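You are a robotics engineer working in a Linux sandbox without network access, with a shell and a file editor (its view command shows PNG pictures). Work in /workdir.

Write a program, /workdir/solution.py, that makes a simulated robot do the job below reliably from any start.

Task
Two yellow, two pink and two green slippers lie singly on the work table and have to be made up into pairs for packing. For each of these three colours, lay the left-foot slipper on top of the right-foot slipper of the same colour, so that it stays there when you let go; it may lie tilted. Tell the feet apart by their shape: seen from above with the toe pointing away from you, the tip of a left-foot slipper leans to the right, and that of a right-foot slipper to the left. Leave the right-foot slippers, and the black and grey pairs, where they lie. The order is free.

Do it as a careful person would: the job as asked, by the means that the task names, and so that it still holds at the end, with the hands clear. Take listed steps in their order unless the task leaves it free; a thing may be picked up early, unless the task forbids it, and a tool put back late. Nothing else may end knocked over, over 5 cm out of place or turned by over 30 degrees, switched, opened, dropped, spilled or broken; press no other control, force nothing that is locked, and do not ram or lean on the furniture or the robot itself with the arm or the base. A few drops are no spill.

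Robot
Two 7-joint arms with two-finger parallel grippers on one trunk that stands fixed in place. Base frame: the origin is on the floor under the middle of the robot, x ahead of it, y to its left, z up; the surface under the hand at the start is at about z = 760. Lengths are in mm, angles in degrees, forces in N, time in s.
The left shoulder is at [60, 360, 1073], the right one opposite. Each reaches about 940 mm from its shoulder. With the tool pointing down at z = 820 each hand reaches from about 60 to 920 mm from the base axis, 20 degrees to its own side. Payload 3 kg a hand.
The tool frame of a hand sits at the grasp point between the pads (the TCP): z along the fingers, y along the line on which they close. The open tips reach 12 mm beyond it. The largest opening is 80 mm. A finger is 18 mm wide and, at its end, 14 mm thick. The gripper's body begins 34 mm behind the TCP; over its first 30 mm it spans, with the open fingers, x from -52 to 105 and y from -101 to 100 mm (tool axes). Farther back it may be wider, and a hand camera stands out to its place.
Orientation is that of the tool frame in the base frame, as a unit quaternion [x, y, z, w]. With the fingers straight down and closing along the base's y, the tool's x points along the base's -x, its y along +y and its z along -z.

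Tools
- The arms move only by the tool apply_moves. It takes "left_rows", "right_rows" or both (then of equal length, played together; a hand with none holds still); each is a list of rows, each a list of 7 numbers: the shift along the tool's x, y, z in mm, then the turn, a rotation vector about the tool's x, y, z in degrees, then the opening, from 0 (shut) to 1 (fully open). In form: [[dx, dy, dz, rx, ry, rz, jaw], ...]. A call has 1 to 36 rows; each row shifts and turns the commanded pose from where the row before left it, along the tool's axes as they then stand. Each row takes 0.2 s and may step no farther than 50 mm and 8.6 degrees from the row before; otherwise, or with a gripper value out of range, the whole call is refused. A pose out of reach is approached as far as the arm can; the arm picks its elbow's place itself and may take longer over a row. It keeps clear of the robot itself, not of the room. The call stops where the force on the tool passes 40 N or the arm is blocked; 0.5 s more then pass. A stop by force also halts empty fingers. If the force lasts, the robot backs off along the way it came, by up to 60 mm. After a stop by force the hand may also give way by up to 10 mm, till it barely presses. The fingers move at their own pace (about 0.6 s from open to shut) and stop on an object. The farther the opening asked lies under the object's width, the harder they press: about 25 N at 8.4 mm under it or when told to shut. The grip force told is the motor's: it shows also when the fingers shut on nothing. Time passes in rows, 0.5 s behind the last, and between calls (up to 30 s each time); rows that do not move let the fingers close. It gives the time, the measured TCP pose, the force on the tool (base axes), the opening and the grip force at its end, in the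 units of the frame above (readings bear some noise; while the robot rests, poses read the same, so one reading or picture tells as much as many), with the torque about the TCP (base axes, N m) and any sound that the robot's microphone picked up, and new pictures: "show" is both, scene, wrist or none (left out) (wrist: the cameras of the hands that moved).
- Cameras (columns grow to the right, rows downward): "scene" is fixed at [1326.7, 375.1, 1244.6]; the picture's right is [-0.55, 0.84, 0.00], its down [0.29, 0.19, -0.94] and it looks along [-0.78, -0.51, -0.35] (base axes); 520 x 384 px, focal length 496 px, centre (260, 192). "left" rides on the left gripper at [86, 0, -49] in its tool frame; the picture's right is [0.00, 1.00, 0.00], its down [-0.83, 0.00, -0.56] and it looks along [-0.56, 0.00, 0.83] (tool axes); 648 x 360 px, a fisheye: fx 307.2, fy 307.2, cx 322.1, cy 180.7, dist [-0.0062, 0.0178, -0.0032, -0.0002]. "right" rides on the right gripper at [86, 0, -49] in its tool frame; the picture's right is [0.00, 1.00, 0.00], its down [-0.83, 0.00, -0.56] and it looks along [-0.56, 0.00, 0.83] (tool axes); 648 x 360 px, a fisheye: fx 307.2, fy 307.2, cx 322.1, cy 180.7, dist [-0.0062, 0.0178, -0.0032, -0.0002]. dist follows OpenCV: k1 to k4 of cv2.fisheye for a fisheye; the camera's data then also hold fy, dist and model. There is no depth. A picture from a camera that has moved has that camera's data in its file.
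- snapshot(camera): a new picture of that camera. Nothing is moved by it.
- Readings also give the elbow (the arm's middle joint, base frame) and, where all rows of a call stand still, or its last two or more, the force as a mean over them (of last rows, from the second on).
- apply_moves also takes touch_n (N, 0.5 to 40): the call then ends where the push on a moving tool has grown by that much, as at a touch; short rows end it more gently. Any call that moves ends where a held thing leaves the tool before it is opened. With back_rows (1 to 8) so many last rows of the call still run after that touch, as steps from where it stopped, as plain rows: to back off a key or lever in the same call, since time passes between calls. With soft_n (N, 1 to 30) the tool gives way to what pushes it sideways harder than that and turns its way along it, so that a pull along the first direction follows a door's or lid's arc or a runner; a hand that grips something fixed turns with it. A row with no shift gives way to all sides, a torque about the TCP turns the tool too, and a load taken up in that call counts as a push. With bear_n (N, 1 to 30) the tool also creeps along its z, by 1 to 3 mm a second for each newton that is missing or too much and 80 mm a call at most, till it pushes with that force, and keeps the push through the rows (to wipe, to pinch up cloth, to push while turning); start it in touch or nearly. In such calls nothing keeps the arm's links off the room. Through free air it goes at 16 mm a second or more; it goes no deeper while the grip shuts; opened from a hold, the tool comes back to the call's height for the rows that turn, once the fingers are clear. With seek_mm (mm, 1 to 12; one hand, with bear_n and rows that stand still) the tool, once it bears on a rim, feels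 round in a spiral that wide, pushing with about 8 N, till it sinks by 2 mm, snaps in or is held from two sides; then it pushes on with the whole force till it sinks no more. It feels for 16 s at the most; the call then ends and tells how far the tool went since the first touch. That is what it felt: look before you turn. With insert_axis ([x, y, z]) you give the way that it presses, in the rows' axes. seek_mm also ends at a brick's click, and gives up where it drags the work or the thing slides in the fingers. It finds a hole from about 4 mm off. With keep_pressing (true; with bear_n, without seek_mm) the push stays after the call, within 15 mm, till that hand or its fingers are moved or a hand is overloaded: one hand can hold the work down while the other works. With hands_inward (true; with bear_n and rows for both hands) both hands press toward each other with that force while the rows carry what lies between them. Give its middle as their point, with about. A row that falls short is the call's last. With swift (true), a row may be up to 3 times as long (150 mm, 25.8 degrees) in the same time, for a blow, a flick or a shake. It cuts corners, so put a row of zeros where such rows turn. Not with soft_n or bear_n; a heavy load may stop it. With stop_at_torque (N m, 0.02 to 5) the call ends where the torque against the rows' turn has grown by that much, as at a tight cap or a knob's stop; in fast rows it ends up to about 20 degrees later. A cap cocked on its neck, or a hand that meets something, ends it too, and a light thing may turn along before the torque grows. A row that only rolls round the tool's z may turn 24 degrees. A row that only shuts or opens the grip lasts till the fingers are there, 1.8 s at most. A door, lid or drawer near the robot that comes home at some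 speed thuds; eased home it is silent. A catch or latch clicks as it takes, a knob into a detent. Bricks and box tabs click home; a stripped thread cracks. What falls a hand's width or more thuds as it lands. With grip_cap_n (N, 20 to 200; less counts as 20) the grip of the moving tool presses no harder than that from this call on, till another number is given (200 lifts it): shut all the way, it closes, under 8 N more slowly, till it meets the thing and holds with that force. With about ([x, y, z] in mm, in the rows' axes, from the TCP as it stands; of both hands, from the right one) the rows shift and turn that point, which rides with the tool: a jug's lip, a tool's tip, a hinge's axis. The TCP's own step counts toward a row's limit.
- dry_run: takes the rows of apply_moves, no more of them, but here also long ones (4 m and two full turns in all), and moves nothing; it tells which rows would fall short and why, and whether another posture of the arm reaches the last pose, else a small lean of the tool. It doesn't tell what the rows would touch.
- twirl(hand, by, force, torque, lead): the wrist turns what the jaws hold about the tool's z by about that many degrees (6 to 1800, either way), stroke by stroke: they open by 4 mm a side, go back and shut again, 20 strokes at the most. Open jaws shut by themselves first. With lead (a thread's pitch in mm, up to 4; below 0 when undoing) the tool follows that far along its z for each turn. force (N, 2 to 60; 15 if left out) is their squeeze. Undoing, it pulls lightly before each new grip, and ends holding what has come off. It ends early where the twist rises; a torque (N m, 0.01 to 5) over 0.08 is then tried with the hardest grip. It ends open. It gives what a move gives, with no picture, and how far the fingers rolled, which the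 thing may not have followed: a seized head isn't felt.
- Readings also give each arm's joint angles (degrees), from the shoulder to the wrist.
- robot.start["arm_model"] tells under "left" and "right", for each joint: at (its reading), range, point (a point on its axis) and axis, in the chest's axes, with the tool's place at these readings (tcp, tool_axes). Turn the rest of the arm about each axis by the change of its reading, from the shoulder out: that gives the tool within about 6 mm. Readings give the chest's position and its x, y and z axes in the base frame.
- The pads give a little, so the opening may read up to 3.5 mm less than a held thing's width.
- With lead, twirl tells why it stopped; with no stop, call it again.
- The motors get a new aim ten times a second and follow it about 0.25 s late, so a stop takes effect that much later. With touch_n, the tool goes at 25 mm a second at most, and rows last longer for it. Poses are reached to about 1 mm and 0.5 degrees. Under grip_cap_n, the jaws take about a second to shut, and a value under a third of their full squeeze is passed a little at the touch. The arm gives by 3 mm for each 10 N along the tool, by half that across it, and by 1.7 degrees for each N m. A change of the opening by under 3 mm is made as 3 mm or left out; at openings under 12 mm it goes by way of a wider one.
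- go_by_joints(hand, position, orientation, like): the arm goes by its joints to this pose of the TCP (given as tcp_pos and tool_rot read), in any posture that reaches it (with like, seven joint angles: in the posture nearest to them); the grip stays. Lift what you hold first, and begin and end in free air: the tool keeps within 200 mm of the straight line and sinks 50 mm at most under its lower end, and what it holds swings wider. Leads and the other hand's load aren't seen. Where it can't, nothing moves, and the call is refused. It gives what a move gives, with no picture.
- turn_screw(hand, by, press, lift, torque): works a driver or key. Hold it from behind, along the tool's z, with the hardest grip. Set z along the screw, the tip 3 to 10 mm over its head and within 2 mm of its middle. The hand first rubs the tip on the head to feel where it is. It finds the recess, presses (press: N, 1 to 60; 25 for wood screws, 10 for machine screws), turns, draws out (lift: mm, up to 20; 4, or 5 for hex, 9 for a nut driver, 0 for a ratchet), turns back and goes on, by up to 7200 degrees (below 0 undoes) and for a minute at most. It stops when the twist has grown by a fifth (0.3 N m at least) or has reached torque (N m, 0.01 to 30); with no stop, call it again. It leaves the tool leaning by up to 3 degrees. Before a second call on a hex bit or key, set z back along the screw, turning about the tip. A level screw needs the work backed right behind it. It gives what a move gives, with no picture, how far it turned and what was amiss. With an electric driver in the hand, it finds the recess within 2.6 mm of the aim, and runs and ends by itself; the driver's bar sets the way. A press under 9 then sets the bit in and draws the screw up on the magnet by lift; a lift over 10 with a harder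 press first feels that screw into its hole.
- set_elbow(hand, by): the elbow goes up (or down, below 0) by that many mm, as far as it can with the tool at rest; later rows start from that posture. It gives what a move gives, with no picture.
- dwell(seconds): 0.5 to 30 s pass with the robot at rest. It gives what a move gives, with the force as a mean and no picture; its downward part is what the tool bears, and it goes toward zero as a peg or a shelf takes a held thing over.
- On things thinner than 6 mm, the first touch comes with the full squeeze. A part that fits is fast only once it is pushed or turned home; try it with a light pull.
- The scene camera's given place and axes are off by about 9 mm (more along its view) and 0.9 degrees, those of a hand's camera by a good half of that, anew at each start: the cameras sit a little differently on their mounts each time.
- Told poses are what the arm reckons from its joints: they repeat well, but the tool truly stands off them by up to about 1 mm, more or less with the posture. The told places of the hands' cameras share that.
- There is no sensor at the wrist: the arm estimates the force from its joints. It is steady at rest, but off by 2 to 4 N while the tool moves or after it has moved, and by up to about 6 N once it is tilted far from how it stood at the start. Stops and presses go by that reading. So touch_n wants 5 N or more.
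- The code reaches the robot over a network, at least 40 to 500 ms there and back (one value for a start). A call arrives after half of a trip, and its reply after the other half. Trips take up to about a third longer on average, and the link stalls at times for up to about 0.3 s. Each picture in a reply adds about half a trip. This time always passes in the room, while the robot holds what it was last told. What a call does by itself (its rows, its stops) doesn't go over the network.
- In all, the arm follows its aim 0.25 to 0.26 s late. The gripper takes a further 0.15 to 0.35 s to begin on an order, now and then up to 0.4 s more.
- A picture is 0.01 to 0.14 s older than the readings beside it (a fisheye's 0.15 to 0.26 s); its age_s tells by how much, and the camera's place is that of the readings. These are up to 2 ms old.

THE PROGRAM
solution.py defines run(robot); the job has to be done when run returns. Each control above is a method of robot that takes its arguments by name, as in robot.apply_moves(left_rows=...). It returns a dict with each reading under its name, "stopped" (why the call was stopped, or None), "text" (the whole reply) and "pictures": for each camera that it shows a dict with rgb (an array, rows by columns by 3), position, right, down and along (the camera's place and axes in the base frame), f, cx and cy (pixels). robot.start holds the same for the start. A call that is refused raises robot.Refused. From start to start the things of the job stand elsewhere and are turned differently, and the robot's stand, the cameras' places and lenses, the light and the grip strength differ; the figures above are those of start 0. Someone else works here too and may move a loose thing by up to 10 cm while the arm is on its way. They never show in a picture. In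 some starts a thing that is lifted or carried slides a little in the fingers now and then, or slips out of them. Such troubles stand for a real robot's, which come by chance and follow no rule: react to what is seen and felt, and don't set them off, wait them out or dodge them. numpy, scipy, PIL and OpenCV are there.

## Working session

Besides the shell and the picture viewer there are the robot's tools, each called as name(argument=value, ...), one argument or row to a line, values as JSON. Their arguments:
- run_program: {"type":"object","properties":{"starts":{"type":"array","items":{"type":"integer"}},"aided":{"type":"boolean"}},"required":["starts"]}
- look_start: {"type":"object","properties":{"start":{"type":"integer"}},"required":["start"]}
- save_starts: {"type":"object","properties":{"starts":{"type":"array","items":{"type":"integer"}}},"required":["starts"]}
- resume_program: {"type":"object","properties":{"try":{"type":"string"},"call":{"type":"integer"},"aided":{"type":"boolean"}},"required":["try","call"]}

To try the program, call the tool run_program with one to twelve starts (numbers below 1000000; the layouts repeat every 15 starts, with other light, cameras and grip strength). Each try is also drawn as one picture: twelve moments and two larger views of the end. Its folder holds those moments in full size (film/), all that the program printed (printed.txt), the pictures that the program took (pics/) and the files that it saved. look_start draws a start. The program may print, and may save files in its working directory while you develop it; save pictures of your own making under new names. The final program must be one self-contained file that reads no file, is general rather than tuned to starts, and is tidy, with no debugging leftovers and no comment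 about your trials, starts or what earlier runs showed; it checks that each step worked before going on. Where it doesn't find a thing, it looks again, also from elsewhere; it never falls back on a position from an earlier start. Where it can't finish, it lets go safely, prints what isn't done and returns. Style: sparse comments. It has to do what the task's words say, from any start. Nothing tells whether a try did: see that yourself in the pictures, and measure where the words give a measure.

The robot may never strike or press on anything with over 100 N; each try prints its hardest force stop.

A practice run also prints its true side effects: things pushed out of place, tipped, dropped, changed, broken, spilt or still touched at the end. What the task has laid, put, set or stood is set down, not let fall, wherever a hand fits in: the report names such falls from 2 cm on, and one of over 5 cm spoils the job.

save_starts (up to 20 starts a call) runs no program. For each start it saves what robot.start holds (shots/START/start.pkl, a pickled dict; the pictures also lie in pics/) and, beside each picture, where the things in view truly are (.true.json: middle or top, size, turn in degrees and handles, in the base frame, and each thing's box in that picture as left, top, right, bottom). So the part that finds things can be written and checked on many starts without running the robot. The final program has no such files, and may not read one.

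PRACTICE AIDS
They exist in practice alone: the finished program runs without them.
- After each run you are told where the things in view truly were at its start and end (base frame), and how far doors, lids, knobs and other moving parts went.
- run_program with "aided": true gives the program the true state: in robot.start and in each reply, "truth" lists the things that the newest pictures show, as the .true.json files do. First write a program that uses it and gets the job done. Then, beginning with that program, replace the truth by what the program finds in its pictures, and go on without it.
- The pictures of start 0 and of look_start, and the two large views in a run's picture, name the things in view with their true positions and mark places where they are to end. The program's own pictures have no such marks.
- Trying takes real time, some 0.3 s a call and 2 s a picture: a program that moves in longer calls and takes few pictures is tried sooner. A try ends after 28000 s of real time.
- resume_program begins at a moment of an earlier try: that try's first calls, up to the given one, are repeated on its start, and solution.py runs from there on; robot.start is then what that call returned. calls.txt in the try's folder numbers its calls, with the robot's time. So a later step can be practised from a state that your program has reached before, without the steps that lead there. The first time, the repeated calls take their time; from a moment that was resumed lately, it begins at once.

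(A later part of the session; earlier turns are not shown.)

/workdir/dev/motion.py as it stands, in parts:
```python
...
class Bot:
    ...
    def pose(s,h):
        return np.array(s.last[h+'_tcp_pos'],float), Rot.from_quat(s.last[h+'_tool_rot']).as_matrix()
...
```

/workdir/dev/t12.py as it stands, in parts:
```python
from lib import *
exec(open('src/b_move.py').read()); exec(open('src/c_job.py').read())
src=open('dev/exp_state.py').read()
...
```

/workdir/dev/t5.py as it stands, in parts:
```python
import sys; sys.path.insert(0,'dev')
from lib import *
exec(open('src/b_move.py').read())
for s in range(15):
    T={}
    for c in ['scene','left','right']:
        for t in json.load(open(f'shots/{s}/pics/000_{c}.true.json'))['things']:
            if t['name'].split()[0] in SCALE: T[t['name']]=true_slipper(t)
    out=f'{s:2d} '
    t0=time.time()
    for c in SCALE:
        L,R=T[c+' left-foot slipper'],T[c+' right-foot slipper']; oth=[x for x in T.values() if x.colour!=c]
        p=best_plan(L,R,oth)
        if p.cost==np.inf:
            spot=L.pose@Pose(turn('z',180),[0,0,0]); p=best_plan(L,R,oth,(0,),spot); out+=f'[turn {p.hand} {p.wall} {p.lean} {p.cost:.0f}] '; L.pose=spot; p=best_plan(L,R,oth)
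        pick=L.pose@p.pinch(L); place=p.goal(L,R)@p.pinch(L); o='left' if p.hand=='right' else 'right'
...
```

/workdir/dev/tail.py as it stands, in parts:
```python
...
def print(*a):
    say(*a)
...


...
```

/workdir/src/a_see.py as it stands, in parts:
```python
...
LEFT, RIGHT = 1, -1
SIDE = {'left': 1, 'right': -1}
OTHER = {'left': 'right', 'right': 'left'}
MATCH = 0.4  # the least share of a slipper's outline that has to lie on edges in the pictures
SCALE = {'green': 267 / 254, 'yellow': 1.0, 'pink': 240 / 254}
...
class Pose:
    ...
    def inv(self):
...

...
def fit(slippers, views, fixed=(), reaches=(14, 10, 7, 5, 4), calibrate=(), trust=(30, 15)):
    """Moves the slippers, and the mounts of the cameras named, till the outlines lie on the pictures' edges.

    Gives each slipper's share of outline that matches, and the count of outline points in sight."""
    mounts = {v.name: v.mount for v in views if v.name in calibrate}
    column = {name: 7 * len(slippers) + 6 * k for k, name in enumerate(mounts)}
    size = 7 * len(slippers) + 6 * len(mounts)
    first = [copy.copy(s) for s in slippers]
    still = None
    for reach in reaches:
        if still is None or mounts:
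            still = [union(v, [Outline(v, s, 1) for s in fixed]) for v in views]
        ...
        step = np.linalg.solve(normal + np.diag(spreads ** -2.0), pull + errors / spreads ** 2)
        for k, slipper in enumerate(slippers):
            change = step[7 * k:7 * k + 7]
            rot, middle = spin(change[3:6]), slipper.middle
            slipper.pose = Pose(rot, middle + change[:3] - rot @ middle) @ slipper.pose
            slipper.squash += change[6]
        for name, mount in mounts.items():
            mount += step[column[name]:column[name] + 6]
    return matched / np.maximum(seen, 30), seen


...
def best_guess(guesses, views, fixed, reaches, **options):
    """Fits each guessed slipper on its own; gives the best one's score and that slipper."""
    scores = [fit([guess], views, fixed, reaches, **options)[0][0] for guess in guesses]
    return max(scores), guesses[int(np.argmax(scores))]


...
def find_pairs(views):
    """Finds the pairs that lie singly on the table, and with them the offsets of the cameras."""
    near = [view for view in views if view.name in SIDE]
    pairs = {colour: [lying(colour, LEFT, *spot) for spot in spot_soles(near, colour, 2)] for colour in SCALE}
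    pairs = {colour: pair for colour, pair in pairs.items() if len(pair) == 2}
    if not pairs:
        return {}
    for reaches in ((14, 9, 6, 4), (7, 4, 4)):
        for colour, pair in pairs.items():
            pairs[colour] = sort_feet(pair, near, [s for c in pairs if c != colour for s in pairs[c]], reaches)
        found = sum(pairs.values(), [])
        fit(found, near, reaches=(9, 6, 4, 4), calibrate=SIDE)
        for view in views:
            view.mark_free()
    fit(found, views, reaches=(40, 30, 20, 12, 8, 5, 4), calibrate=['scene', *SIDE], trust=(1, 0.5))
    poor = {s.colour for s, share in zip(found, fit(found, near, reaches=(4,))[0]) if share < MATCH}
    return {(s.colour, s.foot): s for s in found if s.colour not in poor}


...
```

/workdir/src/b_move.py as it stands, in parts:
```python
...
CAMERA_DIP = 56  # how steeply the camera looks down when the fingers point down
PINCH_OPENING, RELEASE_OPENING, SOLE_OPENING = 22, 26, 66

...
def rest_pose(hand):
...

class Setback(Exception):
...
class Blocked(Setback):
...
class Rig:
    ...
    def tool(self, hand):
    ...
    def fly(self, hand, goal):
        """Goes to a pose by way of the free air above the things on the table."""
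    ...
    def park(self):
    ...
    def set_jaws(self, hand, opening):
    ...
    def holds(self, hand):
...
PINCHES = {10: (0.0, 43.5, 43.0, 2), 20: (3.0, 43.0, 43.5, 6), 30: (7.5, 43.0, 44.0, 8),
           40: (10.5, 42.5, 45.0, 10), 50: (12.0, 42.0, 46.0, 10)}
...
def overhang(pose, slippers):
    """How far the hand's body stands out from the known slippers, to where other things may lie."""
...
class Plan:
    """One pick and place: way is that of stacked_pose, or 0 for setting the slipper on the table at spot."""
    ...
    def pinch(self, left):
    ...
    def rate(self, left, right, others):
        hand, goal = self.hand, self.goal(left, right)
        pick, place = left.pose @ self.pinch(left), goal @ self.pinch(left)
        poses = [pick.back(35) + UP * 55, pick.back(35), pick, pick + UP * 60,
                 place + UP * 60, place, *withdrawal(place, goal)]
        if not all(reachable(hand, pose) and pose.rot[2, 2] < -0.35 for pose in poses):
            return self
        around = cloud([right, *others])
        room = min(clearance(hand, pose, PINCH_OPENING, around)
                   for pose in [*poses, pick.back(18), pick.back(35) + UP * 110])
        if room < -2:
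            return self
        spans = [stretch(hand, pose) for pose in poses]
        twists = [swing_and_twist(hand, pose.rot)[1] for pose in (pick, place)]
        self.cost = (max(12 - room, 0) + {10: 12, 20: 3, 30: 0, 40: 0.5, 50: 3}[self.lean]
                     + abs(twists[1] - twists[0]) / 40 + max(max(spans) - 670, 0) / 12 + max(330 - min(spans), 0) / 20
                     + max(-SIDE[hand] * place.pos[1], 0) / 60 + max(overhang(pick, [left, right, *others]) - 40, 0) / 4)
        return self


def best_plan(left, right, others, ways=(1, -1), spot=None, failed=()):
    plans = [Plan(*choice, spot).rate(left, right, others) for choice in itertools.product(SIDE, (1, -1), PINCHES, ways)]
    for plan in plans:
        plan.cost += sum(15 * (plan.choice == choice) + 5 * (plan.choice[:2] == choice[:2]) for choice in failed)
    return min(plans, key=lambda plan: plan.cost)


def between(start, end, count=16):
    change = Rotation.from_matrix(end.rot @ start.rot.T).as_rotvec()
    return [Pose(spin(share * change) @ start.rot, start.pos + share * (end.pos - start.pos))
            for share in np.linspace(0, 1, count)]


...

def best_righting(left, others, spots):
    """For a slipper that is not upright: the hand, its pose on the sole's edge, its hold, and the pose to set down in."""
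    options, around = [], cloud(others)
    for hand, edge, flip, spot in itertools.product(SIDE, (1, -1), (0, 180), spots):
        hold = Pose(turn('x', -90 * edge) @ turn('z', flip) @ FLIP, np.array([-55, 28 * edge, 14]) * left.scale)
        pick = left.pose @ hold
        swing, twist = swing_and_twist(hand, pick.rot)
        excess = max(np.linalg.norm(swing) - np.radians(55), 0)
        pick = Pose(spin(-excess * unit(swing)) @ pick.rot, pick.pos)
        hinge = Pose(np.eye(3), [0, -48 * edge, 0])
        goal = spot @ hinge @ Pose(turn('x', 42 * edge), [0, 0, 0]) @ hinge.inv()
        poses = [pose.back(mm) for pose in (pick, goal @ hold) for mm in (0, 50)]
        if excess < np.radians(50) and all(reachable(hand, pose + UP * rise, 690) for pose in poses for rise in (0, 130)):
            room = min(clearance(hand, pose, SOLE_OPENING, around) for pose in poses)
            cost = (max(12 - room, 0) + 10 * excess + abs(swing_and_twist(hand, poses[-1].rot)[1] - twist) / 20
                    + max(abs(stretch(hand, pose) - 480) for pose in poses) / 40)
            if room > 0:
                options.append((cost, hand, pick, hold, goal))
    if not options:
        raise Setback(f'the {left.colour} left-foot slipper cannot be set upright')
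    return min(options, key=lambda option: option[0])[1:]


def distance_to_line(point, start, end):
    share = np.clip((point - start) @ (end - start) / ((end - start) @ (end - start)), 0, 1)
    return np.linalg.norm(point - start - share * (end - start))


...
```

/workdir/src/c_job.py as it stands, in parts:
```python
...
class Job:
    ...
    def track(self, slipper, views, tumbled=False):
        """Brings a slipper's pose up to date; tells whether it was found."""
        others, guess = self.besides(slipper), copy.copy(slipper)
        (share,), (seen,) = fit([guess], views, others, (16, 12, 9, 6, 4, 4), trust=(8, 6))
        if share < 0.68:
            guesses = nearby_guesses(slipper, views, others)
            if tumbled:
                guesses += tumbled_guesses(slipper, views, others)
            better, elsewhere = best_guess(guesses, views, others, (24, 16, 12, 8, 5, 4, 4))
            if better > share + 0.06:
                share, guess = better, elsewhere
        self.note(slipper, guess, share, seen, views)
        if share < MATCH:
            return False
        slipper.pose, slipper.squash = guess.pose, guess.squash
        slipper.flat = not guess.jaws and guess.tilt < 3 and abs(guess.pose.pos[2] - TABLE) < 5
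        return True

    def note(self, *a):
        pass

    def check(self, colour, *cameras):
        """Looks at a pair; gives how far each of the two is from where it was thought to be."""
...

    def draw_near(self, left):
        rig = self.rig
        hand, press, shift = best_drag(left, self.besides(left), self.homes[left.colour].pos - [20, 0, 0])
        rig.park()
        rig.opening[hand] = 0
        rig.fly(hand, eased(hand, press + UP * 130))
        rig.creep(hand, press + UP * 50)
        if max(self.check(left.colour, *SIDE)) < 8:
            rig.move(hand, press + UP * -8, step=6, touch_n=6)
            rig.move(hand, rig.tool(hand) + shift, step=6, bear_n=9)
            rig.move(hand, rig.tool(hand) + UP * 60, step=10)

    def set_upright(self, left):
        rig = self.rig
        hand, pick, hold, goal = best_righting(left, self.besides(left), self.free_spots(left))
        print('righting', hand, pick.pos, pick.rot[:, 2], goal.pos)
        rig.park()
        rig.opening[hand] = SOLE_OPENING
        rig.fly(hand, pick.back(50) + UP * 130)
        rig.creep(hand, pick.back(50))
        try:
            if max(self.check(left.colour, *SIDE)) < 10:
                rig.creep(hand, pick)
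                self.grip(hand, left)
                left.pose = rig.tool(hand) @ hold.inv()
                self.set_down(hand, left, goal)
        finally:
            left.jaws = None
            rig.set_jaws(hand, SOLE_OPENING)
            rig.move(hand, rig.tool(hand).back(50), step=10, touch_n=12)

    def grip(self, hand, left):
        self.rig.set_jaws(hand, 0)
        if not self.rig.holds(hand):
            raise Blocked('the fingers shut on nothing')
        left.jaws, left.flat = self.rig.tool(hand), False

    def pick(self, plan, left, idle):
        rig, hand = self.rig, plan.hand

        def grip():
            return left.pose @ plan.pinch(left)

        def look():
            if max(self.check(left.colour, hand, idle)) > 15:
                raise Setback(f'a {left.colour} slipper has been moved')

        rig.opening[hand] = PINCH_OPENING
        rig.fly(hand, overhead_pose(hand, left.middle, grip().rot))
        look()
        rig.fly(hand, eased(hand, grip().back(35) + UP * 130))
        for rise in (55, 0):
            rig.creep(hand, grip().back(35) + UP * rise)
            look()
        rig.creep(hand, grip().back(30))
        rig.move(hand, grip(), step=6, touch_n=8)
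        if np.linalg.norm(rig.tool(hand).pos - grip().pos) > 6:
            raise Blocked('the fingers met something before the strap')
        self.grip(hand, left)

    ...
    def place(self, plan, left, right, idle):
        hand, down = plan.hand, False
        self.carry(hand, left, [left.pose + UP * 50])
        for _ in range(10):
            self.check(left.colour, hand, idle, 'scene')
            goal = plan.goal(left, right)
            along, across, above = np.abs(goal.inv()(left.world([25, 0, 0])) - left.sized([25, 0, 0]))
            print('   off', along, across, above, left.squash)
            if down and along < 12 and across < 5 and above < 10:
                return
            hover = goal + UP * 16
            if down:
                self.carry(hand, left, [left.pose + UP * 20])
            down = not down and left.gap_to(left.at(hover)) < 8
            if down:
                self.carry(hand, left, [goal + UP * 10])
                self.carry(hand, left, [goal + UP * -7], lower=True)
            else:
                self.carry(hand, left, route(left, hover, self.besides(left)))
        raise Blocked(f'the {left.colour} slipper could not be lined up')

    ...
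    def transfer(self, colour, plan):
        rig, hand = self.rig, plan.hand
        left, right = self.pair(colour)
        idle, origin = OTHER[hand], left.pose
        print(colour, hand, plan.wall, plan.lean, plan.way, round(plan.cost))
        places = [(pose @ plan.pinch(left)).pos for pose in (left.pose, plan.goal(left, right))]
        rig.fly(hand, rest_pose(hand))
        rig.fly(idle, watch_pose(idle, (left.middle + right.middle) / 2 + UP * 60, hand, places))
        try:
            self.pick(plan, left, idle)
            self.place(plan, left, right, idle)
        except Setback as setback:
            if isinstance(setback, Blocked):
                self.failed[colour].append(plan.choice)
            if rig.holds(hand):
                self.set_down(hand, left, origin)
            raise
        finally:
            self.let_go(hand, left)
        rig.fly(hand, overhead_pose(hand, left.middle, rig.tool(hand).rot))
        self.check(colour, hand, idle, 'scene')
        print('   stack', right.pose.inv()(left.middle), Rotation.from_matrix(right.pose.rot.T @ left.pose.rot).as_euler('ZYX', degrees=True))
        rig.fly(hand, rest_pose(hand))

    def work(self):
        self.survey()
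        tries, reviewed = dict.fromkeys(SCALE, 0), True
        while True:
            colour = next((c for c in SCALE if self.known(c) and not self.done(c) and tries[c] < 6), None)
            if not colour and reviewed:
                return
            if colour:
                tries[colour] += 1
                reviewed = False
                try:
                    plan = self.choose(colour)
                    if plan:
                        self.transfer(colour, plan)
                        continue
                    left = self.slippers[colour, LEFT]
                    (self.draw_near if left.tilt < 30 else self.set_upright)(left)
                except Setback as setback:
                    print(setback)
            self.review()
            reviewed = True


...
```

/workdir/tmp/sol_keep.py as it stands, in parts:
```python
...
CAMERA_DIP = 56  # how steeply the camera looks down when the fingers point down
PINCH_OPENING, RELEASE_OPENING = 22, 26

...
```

```bash
cd /workdir && mkdir -p dev/old && cp src/b_move.py dev/old/b_move_righting.py && cp src/c_job.py dev/old/c_job_righting.py && python - <<'EOF'
import re
b=open('src/b_move.py').read()
i=b.index('def best_righting'); j=b.index('def distance_to_line')
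b=b[:i]+b[j:]
b=b.replace("PINCH_OPENING, RELEASE_OPENING, SOLE_OPENING = 22, 26, 66","PINCH_OPENING, RELEASE_OPENING = 22, 26")
open('src/b_move.py','w').write(b)
c=open('src/c_job.py').read()
i=c.index('    def set_upright'); j=c.index('    def pick(')
c=c[:i]+c[j:]
c=c.replace("""        self.grip(hand, left)
""","""        rig.set_jaws(hand, 0)
        if not rig.holds(hand):
            raise Blocked('the fingers shut on nothing')
        left.jaws, left.flat = rig.tool(hand), False
""")
c=c.replace("""                    left = self.slippers[colour, LEFT]
                    (self.draw_near if left.tilt < 30 else self.set_upright)(left)
""","""                    self.draw_near(self.slippers[colour, LEFT])
""")
c=c.replace("""    def draw_near(self, left):
        rig = self.rig
""","""    def draw_near(self, left):
        rig = self.rig
        if left.tilt > 30:
            raise Setback(f'the {left.colour} left-foot slipper lies so that its strap cannot be gripped')
""")
c=c.replace("""        self.note(slipper, guess, share, seen, views)
""","")
c=c.replace("""    def note(self, *a):
        pass

""","")
c=re.sub(r"\n +print\('   off'.*","",c)
c=re.sub(r"\n +print\('   stack'.*","",c)
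c=re.sub(r"\n +print\(colour, hand, plan.*","",c)
open('src/c_job.py','w').write(c)
EOF
grep -n "print" src/*.py; awk 'length>120{print FILENAME": "FNR": "length}' src/*.py; python -m pyflakes --version 2>&1; cat dev/stats.py; cat runs/019_start82/said.txt | head -120
```

```text
src/a_see.py:383:def footprint(colour, heading):
src/a_see.py:397:            stamp = footprint(colour, heading) | footprint(colour, heading + 180)
src/c_job.py:237:                    print(setback)
src/c_job.py:247:        print(setback)
src/c_job.py:249:        print(f'{colour} pair:', 'done' if job.done(colour) else 'NOT done')
src/b_move.py: 274: 121
src/b_move.py: 279: 121
python3.13: No module named pyflakes
import sys,re,numpy as np,collections
np.set_printoptions(precision=2,suppress=True,linewidth=200)
for run in sys.argv[1:]:
    D=collections.defaultdict(list); st=[]
    for l in open(run+'/said.txt'):
        m=re.match(r'\s+t (\d+) v(\d+) (\w[-+])1 share ([\d.]+) seen (\d+) moved ([\d.]+)(?: err \[(.*)\] yaw (\S+))?',l)
        if m: D[m[3]].append([float(m[4]),int(m[5]),float(m[6])]+([float(x) for x in m[7].split()]+[float(m[8])] if m[7] else [0]*4))
        if 'stack' in l: st.append(re.sub(r'\s+',' ',l.strip()[6:]))
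    print(run.split('/')[-1],' '.join(f'{k}{np.array(v)[:,0].min():.2f}/{np.median(np.array(v)[:,0]):.2f} n{np.array(v)[:,1].min():.0f} e{np.abs(np.array(v)[:,3:6]).max():.0f}' for k,v in D.items()))
    print('    ',' | '.join(st))
green left -1 10 0 34
   t 52 v7 g+1 share 0.92 seen 343 moved 1.8 
   t 52 v7 g-1 share 0.84 seen 386 moved 1.6 
   t 60 v9 g+1 share 0.91 seen 299 moved 0.7 
   t 60 v9 g-1 share 0.88 seen 308 moved 0.6 
   t 65 v11 g+1 share 0.90 seen 251 moved 0.4 
   t 65 v11 g-1 share 0.86 seen 278 moved 0.3 
   t 76 v13 g+1 share 0.85 seen 294 moved 5.8 
   t 76 v13 g-1 share 0.86 seen 386 moved 1.7 
   off 27.3 4.2 51.4 0.32
   t 98 v16 g+1 share 0.87 seen 286 moved 3.3 
   t 98 v16 g-1 share 0.91 seen 423 moved 0.4 
   off 0.04 0.71 15.8 0.32
   t 102 stop: stopped in row 6 (left hand): the force on the tool changed by as much as was asked; the commanded pose now lies on the row's line, as far along as the tool got
   t 104 v19 g+1 share 0.88 seen 271 moved 4.2 
   t 104 v19 g-1 share 0.91 seen 398 moved 0.2 
   off 0.92 1.7 2.0 0.32
   t 115 v22 g+1 share 0.90 seen 483 moved 4.1 
   t 115 v22 g-1 share 0.88 seen 489 moved 0.7 
   stack [  -5.  -182.8   31. ] [167.4  -0.2  -0.4]
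green right -1 50 -1 5
   t 133 v25 g+1 share 0.90 seen 346 moved 1.0 
   t 133 v25 g-1 share 0.83 seen 302 moved 1.3 
   t 140 v27 g+1 share 0.89 seen 273 moved 0.7 
   t 140 v27 g-1 share 0.82 seen 220 moved 0.6 
   t 146 v29 g+1 share 0.87 seen 256 moved 0.2 
   t 146 v29 g-1 share 0.84 seen 214 moved 0.2 
   t 156 v31 g+1 share 0.84 seen 244 moved 5.3 
   t 156 v31 g-1 share 0.86 seen 293 moved 0.7 
   off 17.6 181.4 14.6 0.31
   t 160 stop: stopped in row 4 (right hand): the held thing left the tool; the commanded pose is now the measured one
the green slipper slipped out
   t 201 v34 g-1 share 0.87 seen 588 moved 1.1 
   t 201 v34 g+1 share 0.88 seen 598 moved 100.9 
   t 201 v34 y+1 share 0.81 seen 547 moved 0.4 
   t 201 v34 y-1 share 0.83 seen 575 moved 0.4 
   t 201 v34 p+1 share 0.82 seen 592 moved 0.2 
   t 201 v34 p-1 share 0.91 seen 568 moved 0.2 
green right -1 50 -1 14
   t 213 v41 g+1 share 0.91 seen 340 moved 0.7 
   t 213 v41 g-1 share 0.79 seen 281 moved 1.0 
   t 221 v43 g+1 share 0.90 seen 270 moved 0.6 
   t 221 v43 g-1 share 0.83 seen 173 moved 2.0 
   t 226 v45 g+1 share 0.85 seen 254 moved 0.1 
   t 226 v45 g-1 share 0.84 seen 176 moved 1.1 
   t 237 v47 g+1 share 0.87 seen 256 moved 5.4 
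   t 237 v47 g-1 share 0.86 seen 264 moved 0.7 
   off 42.0 165.7 7.0 0.31
   t 250 v50 g+1 share 0.82 seen 205 moved 4.8 
   t 250 v50 g-1 share 0.84 seen 216 moved 0.8 
   off 3.9 0.89 15.8 0.31
   t 254 stop: stopped in row 6 (right hand): the force on the tool changed by as much as was asked; the commanded pose now lies on the row's line, as far along as the tool got
   t 255 v53 g+1 share 0.83 seen 167 moved 4.5 
   t 255 v53 g-1 share 0.86 seen 201 moved 0.5 
   off 1.0 0.51 4.9 0.31
   t 266 v56 g+1 share 0.87 seen 338 moved 16.6 
   t 266 v56 g-1 share 0.85 seen 124 moved 0.9 
   stack [ -7.5   0.3 105.3] [179.6  24.3  -2. ]
yellow left 1 30 1 12
   t 283 v59 y+1 share 0.90 seen 234 moved 2.0 
   t 283 v59 y-1 share 0.87 seen 262 moved 0.5 
   t 290 v61 y+1 share 0.90 seen 182 moved 1.0 
   t 290 v61 y-1 share 0.83 seen 230 moved 1.3 
   t 296 v63 y+1 share 0.87 seen 140 moved 0.8 
   t 296 v63 y-1 share 0.79 seen 154 moved 0.6 
   t 306 v65 y+1 share 0.88 seen 198 moved 10.6 
   t 306 v65 y-1 share 0.84 seen 280 moved 1.3 
   off 36.9 102.5 39.3 0.31
   t 317 v68 y+1 share 0.86 seen 211 moved 1.3 
   t 317 v68 y-1 share 0.89 seen 231 moved 1.2 
   off 4.4 0.17 16.6 0.32
   t 321 stop: stopped in row 6 (left hand): the force on the tool changed by as much as was asked; the commanded pose now lies on the row's line, as far along as the tool got
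   t 323 v71 y+1 share 0.89 seen 151 moved 2.9 
   t 323 v71 y-1 share 0.85 seen 172 moved 0.3 
   off 0.98 0.30 5.9 0.32
   t 333 v74 y+1 share 0.87 seen 299 moved 8.1 
   t 333 v74 y-1 share 0.89 seen 155 moved 0.9 
   stack [-19.    4.4  96.6] [  0.6 -19.5  -0.8]
pink right -1 30 1 1
   t 348 v77 p+1 share 0.85 seen 299 moved 0.9 
   t 348 v77 p-1 share 0.86 seen 289 moved 1.0 
   t 356 v79 p+1 share 0.82 seen 257 moved 0.7 
   t 356 v79 p-1 share 0.87 seen 175 moved 0.5 
   t 361 v81 p+1 share 0.81 seen 218 moved 0.2 
   t 361 v81 p-1 share 0.63 seen 160 moved 1.3 
   t 372 v83 p+1 share 0.89 seen 205 moved 6.7 
   t 372 v83 p-1 share 0.69 seen 234 moved 0.4 
   off 3.0 122.8 24.2 0.31
   t 383 v86 p+1 share 0.94 seen 154 moved 8.0 
   t 383 v86 p-1 share 0.85 seen 194 moved 0.7 
   off 9.5 0.15 14.8 0.31
   t 387 stop: stopped in row 6 (right hand): the force on the tool changed by as much as was asked; the commanded pose now lies on the row's line, as far along as the tool got
   t 389 v89 p+1 share 0.91 seen 138 moved 1.2 
   t 389 v89 p-1 share 0.87 seen 162 moved 0.1 
   off 1.7 0.11 3.2 0.31
   t 399 v92 p+1 share 0.89 seen 245 moved 4.5 
   t 399 v92 p-1 share 0.87 seen 148 moved 0.1 
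   stack [-17.3   4.4  91.3] [ -0.7 -19.1  -1.4]
   t 437 v95 g-1 share 0.83 seen 312 moved 1.2 
   t 437 v95 g+1 share 0.79 seen 450 moved 1.4 
   t 437 v95 y+1 share 0.87 seen 390 moved 2.8 
   t 437 v95 y-1 share 0.79 seen 314 moved 1.9 
   t 437 v95 p+1 share 0.91 seen 396 moved 1.3 
   t 437 v95 p-1 share 0.90 seen 331 moved 1.1 
green pair: done
yellow pair: done
pink pair: done
```

```bash
cd /workdir && python - <<'EOF'
b=open('src/b_move.py').read()
old=b[b.index("        self.cost = (max(12 - room, 0) + {10"):b.index("def between(")]
new='''        self.cost = (max(12 - room, 0) + {10: 12, 20: 3, 30: 0, 40: 0.5, 50: 3}[self.lean]
                     + abs(twists[1] - twists[0]) / 40 + max(-SIDE[hand] * place.pos[1], 0) / 60
                     + max(max(spans) - 670, 0) / 12 + max(330 - min(spans), 0) / 20
                     + max(overhang(pick, [left, right, *others]) - 40, 0) / 4)
        return self


def best_plan(left, right, others, ways=(1, -1), spot=None, failed=()):
    choices = itertools.product(SIDE, (1, -1), PINCHES, ways)
    plans = [Plan(*choice, spot).rate(left, right, others) for choice in choices]
    for plan, (choice, blame) in itertools.product(plans, failed):
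        plan.cost += blame * (3 * (plan.choice == choice) + (plan.choice[:2] == choice[:2]))
    return min(plans, key=lambda plan: plan.cost)


'''
b=b.replace(old,new)
open('src/b_move.py','w').write(b)
c=open('src/c_job.py').read()
c=c.replace("""            if isinstance(setback, Blocked):
                self.failed[colour].append(plan.choice)
""","""            self.failed[colour].append((plan.choice, 5 if isinstance(setback, Blocked) else 1))
""")
c=c.replace("""        (share,), (seen,) = fit([guess], views, others, (16, 12, 9, 6, 4, 4), trust=(8, 6))
""","""        share = fit([guess], views, others, (16, 12, 9, 6, 4, 4), trust=(8, 6))[0]
""")
c=c.replace("""    except Setback as setback:
        print(setback)
    for colour in SCALE:""","""    except Setback as setback:
        print(setback)
    with contextlib.suppress(Setback):
        job.rig.park()
    for colour in SCALE:""")
open('src/c_job.py','w').write(c)
a=open('src/a_see.py').read()
a=a.replace("    return matched / np.maximum(seen, 30), seen\n","    return matched / np.maximum(seen, 30)\n")
a=a.replace("Gives each slipper's share of outline that matches, and the count of outline points in sight.","Gives each slipper's share of visible outline that matches.")
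a=a.replace("fit([guess], views, fixed, reaches, **options)[0][0]","fit([guess], views, fixed, reaches, **options)[0]")
a=a.replace("fit(found, near, reaches=(4,))[0])","fit(found, near, reaches=(4,)))")
open('src/a_see.py','w').write(a)
EOF
grep -n "fit(" src/*.py
cat > dev/build.sh <<'EOF'
#!/bin/sh
cd /workdir
cat src/a_see.py src/b_move.py src/c_job.py "$@" > solution.py
if [ $# -gt 0 ]; then python - <<'PY'
s=open('solution.py').read()
def before(anchor,line):
    global s
    assert s.count(anchor)==1,anchor
    s=s.replace(anchor,line+'\n'+anchor)
before("        if share < MATCH:\n            return False","        self.note(slipper, guess, share, SEEN[0], views)")
before("    return matched / np.maximum(seen, 30)","    SEEN[:] = seen")
before("MATCH = 0.4","SEEN = []")
before("            if down and along < 12","            print('   off', along, across, above, left.squash)")
before("        places = [(pose @ plan.pinch(left))","        print(colour, hand, plan.wall, plan.lean, plan.way, round(plan.cost))")
before("        rig.fly(hand, rest_pose(hand))\n\n    def work","        print('   stack', right.pose.inv()(left.middle), Rotation.from_matrix(right.pose.rot.T @ left.pose.rot).as_euler('ZYX', degrees=True))")
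open('solution.py','w').write(s)
PY
fi
python -c "import ast;ast.parse(open('solution.py').read())" && wc solution.py
EOF
dev/build.sh dev/tail.py; dev/build.sh; python dev/t5.py | tail -20; awk 'length>120{print FILENAME": "FNR": "length}' solution.py
python - <<'EOF'
import ast,re
s=open('/workdir/solution.py').read()
t=ast.parse(s)
names=set()
for n in ast.walk(t):
    if isinstance(n,(ast.FunctionDef,ast.ClassDef)): names.add(n.name)
    if isinstance(n,ast.Name) and isinstance(n.ctx,ast.Store): names.add(n.id)
    if isinstance(n,ast.alias): names.add(n.asname or n.name)
    if isinstance(n,ast.arg): names.add(n.arg)
print([n for n in names if len(re.findall(r'\b'+n+r'\b',s))<2])
# unused locals
for f in ast.walk(t):
    if isinstance(f,ast.FunctionDef):
        st={n.id for n in ast.walk(f) if isinstance(n,ast.Name) and isinstance(n.ctx,ast.Store)}|{a.arg for a in f.args.args}
        ld={n.id for n in ast.walk(f) if isinstance(n,ast.Name) and isinstance(n.ctx,ast.Load)}
        if st-ld-{'_','self'}: print(f.name,st-ld-{'_','self'})
EOF
```

```text
src/a_see.py:312:def fit(slippers, views, fixed=(), reaches=(14, 10, 7, 5, 4), calibrate=(), trust=(30, 15)):
src/a_see.py:419:    scores = [fit([guess], views, fixed, reaches, **options)[0] for guess in guesses]
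src/a_see.py:442:        fit(found, near, reaches=(9, 6, 4, 4), calibrate=SIDE)
src/a_see.py:445:    fit(found, views, reaches=(40, 30, 20, 12, 8, 5, 4), calibrate=['scene', *SIDE], trust=(1, 0.5))
src/a_see.py:446:    poor = {s.colour for s, share in zip(found, fit(found, near, reaches=(4,))) if share < MATCH}
src/c_job.py:63:        share = fit([guess], views, others, (16, 12, 9, 6, 4, 4), trust=(8, 6))[0]
 1175  6311 52649 solution.py
 1106  6022 49924 solution.py
 0 g: r w-1 a30 way+1 c0 d645/574 [ 749  253 1152] | y: l w+1 a30 way+1 c15 d492/509 [ 493 -421 1104] | p: r w-1 a30 way+1 c12 d499/346 [ 425  407 1126] |  0.7
 1 g: r w-1 a30 way+1 c0 d664/556 [ 774  307 1129] | y: r w+1 a30 way-1 c3 d415/290 [ 460  277 1198] | p: r w-1 a30 way+1 c1 d517/377 [ 420  442 1126] |  0.7
 2 g: r w-1 a30 way+1 c0 d549/441 [ 702  177 1129] | y: l w+1 a30 way-1 c4 d482/602 [ 407 -518 1127] | p: r w-1 a30 way+1 c3 d429/288 [ 367  355 1126] |  0.8
 3 g: r w-1 a30 way-1 c1 d571/626 [ 765  153 1152] | y: r w+1 a30 way-1 c3 d320/275 [ 458  142 1198] | p: l w-1 a30 way+1 c11 d343/384 [ 389 -368 1173] |  0.6
 4 g: r w-1 a30 way-1 c0 d606/651 [ 760  251 1129] | y: l w+1 a30 way+1 c14 d424/435 [ 429 -383 1104] | p: r w-1 a30 way+1 c1 d524/383 [ 398  443 1126] |  0.5
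 5 g: r w-1 a30 way+1 c0 d625/561 [ 737  214 1129] | y: r w+1 a30 way-1 c5 d394/317 [ 455  251 1198] | p: r w-1 a30 way+1 c0 d529/389 [ 439  425 1126] |  0.7
 6 g: r w-1 a30 way-1 c0 d537/580 [ 734   89 1129] | y: r w+1 a30 way-1 c21 d295/269 [ 416  124 1174] | p: l w-1 a30 way+1 c4 d338/382 [ 394 -374 1173] |  0.6
 7 [turn left -1 10 34] g: r w-1 a50 way-1 c6 d700/693 [ 765  374 1152] | y: l w+1 a30 way+1 c13 d413/436 [ 517 -329 1104] | p: r w-1 a30 way+1 c2 d542/401 [ 396  483 1126] |  0.5
 8 g: r w-1 a30 way+1 c10 d589/437 [ 726  167 1129] | y: l w+1 a10 way+1 c17 d496/516 [ 405 -477 1104] | p: r w-1 a30 way+1 c3 d423/281 [ 366  348 1126] |  0.7
 9 g: r w-1 a30 way+1 c0 d591/611 [ 716   95 1152] | y: l w+1 a20 way+1 c17 d580/591 [ 478 -534 1104] | p: l w-1 a30 way+1 c2 d382/421 [ 450 -386 1173] |  0.6
10 g: r w-1 a30 way+1 c0 d632/563 [ 779  268 1129] | y: r w+1 a30 way-1 c0 d384/336 [ 489  238 1198] | p: r w-1 a30 way+1 c0 d488/347 [ 411  409 1126] |  0.7
11 g: r w-1 a30 way-1 c0 d563/661 [ 732   98 1152] | y: l w+1 a10 way+1 c18 d575/582 [ 449 -539 1104] | p: l w-1 a30 way+1 c2 d368/411 [ 425 -391 1173] |  0.6
12 g: r w-1 a30 way+1 c0 d672/564 [ 776  323 1129] | y: l w+1 a30 way+1 c3 d452/542 [ 503 -421 1127] | p: r w-1 a30 way+1 c1 d525/385 [ 420  452 1126] |  0.7
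13 g: r w-1 a30 way+1 c0 d671/548 [ 750  235 1129] | y: l w+1 a30 way+1 c2 d476/456 [ 521 -395 1104] | p: r w-1 a30 way+1 c1 d565/423 [ 482  441 1126] |  0.7
14 g: r w-1 a50 way-1 c11 d627/693 [ 780  242 1129] | y: l w+1 a30 way+1 c15 d526/557 [ 558 -446 1104] | p: r w-1 a30 way+1 c2 d461/326 [ 438  366 1126] |  0.6
['__add__', '__matmul__', '__call__', 'run']
```

```bash
cd /workdir && dev/build.sh dev/tail.py && df -h /workdir | tail -1 && du -sh runs
```

```text
 1175  6311 52649 solution.py
/dev/vda        252G  2.6G   79G   4% /
887M	runs
```

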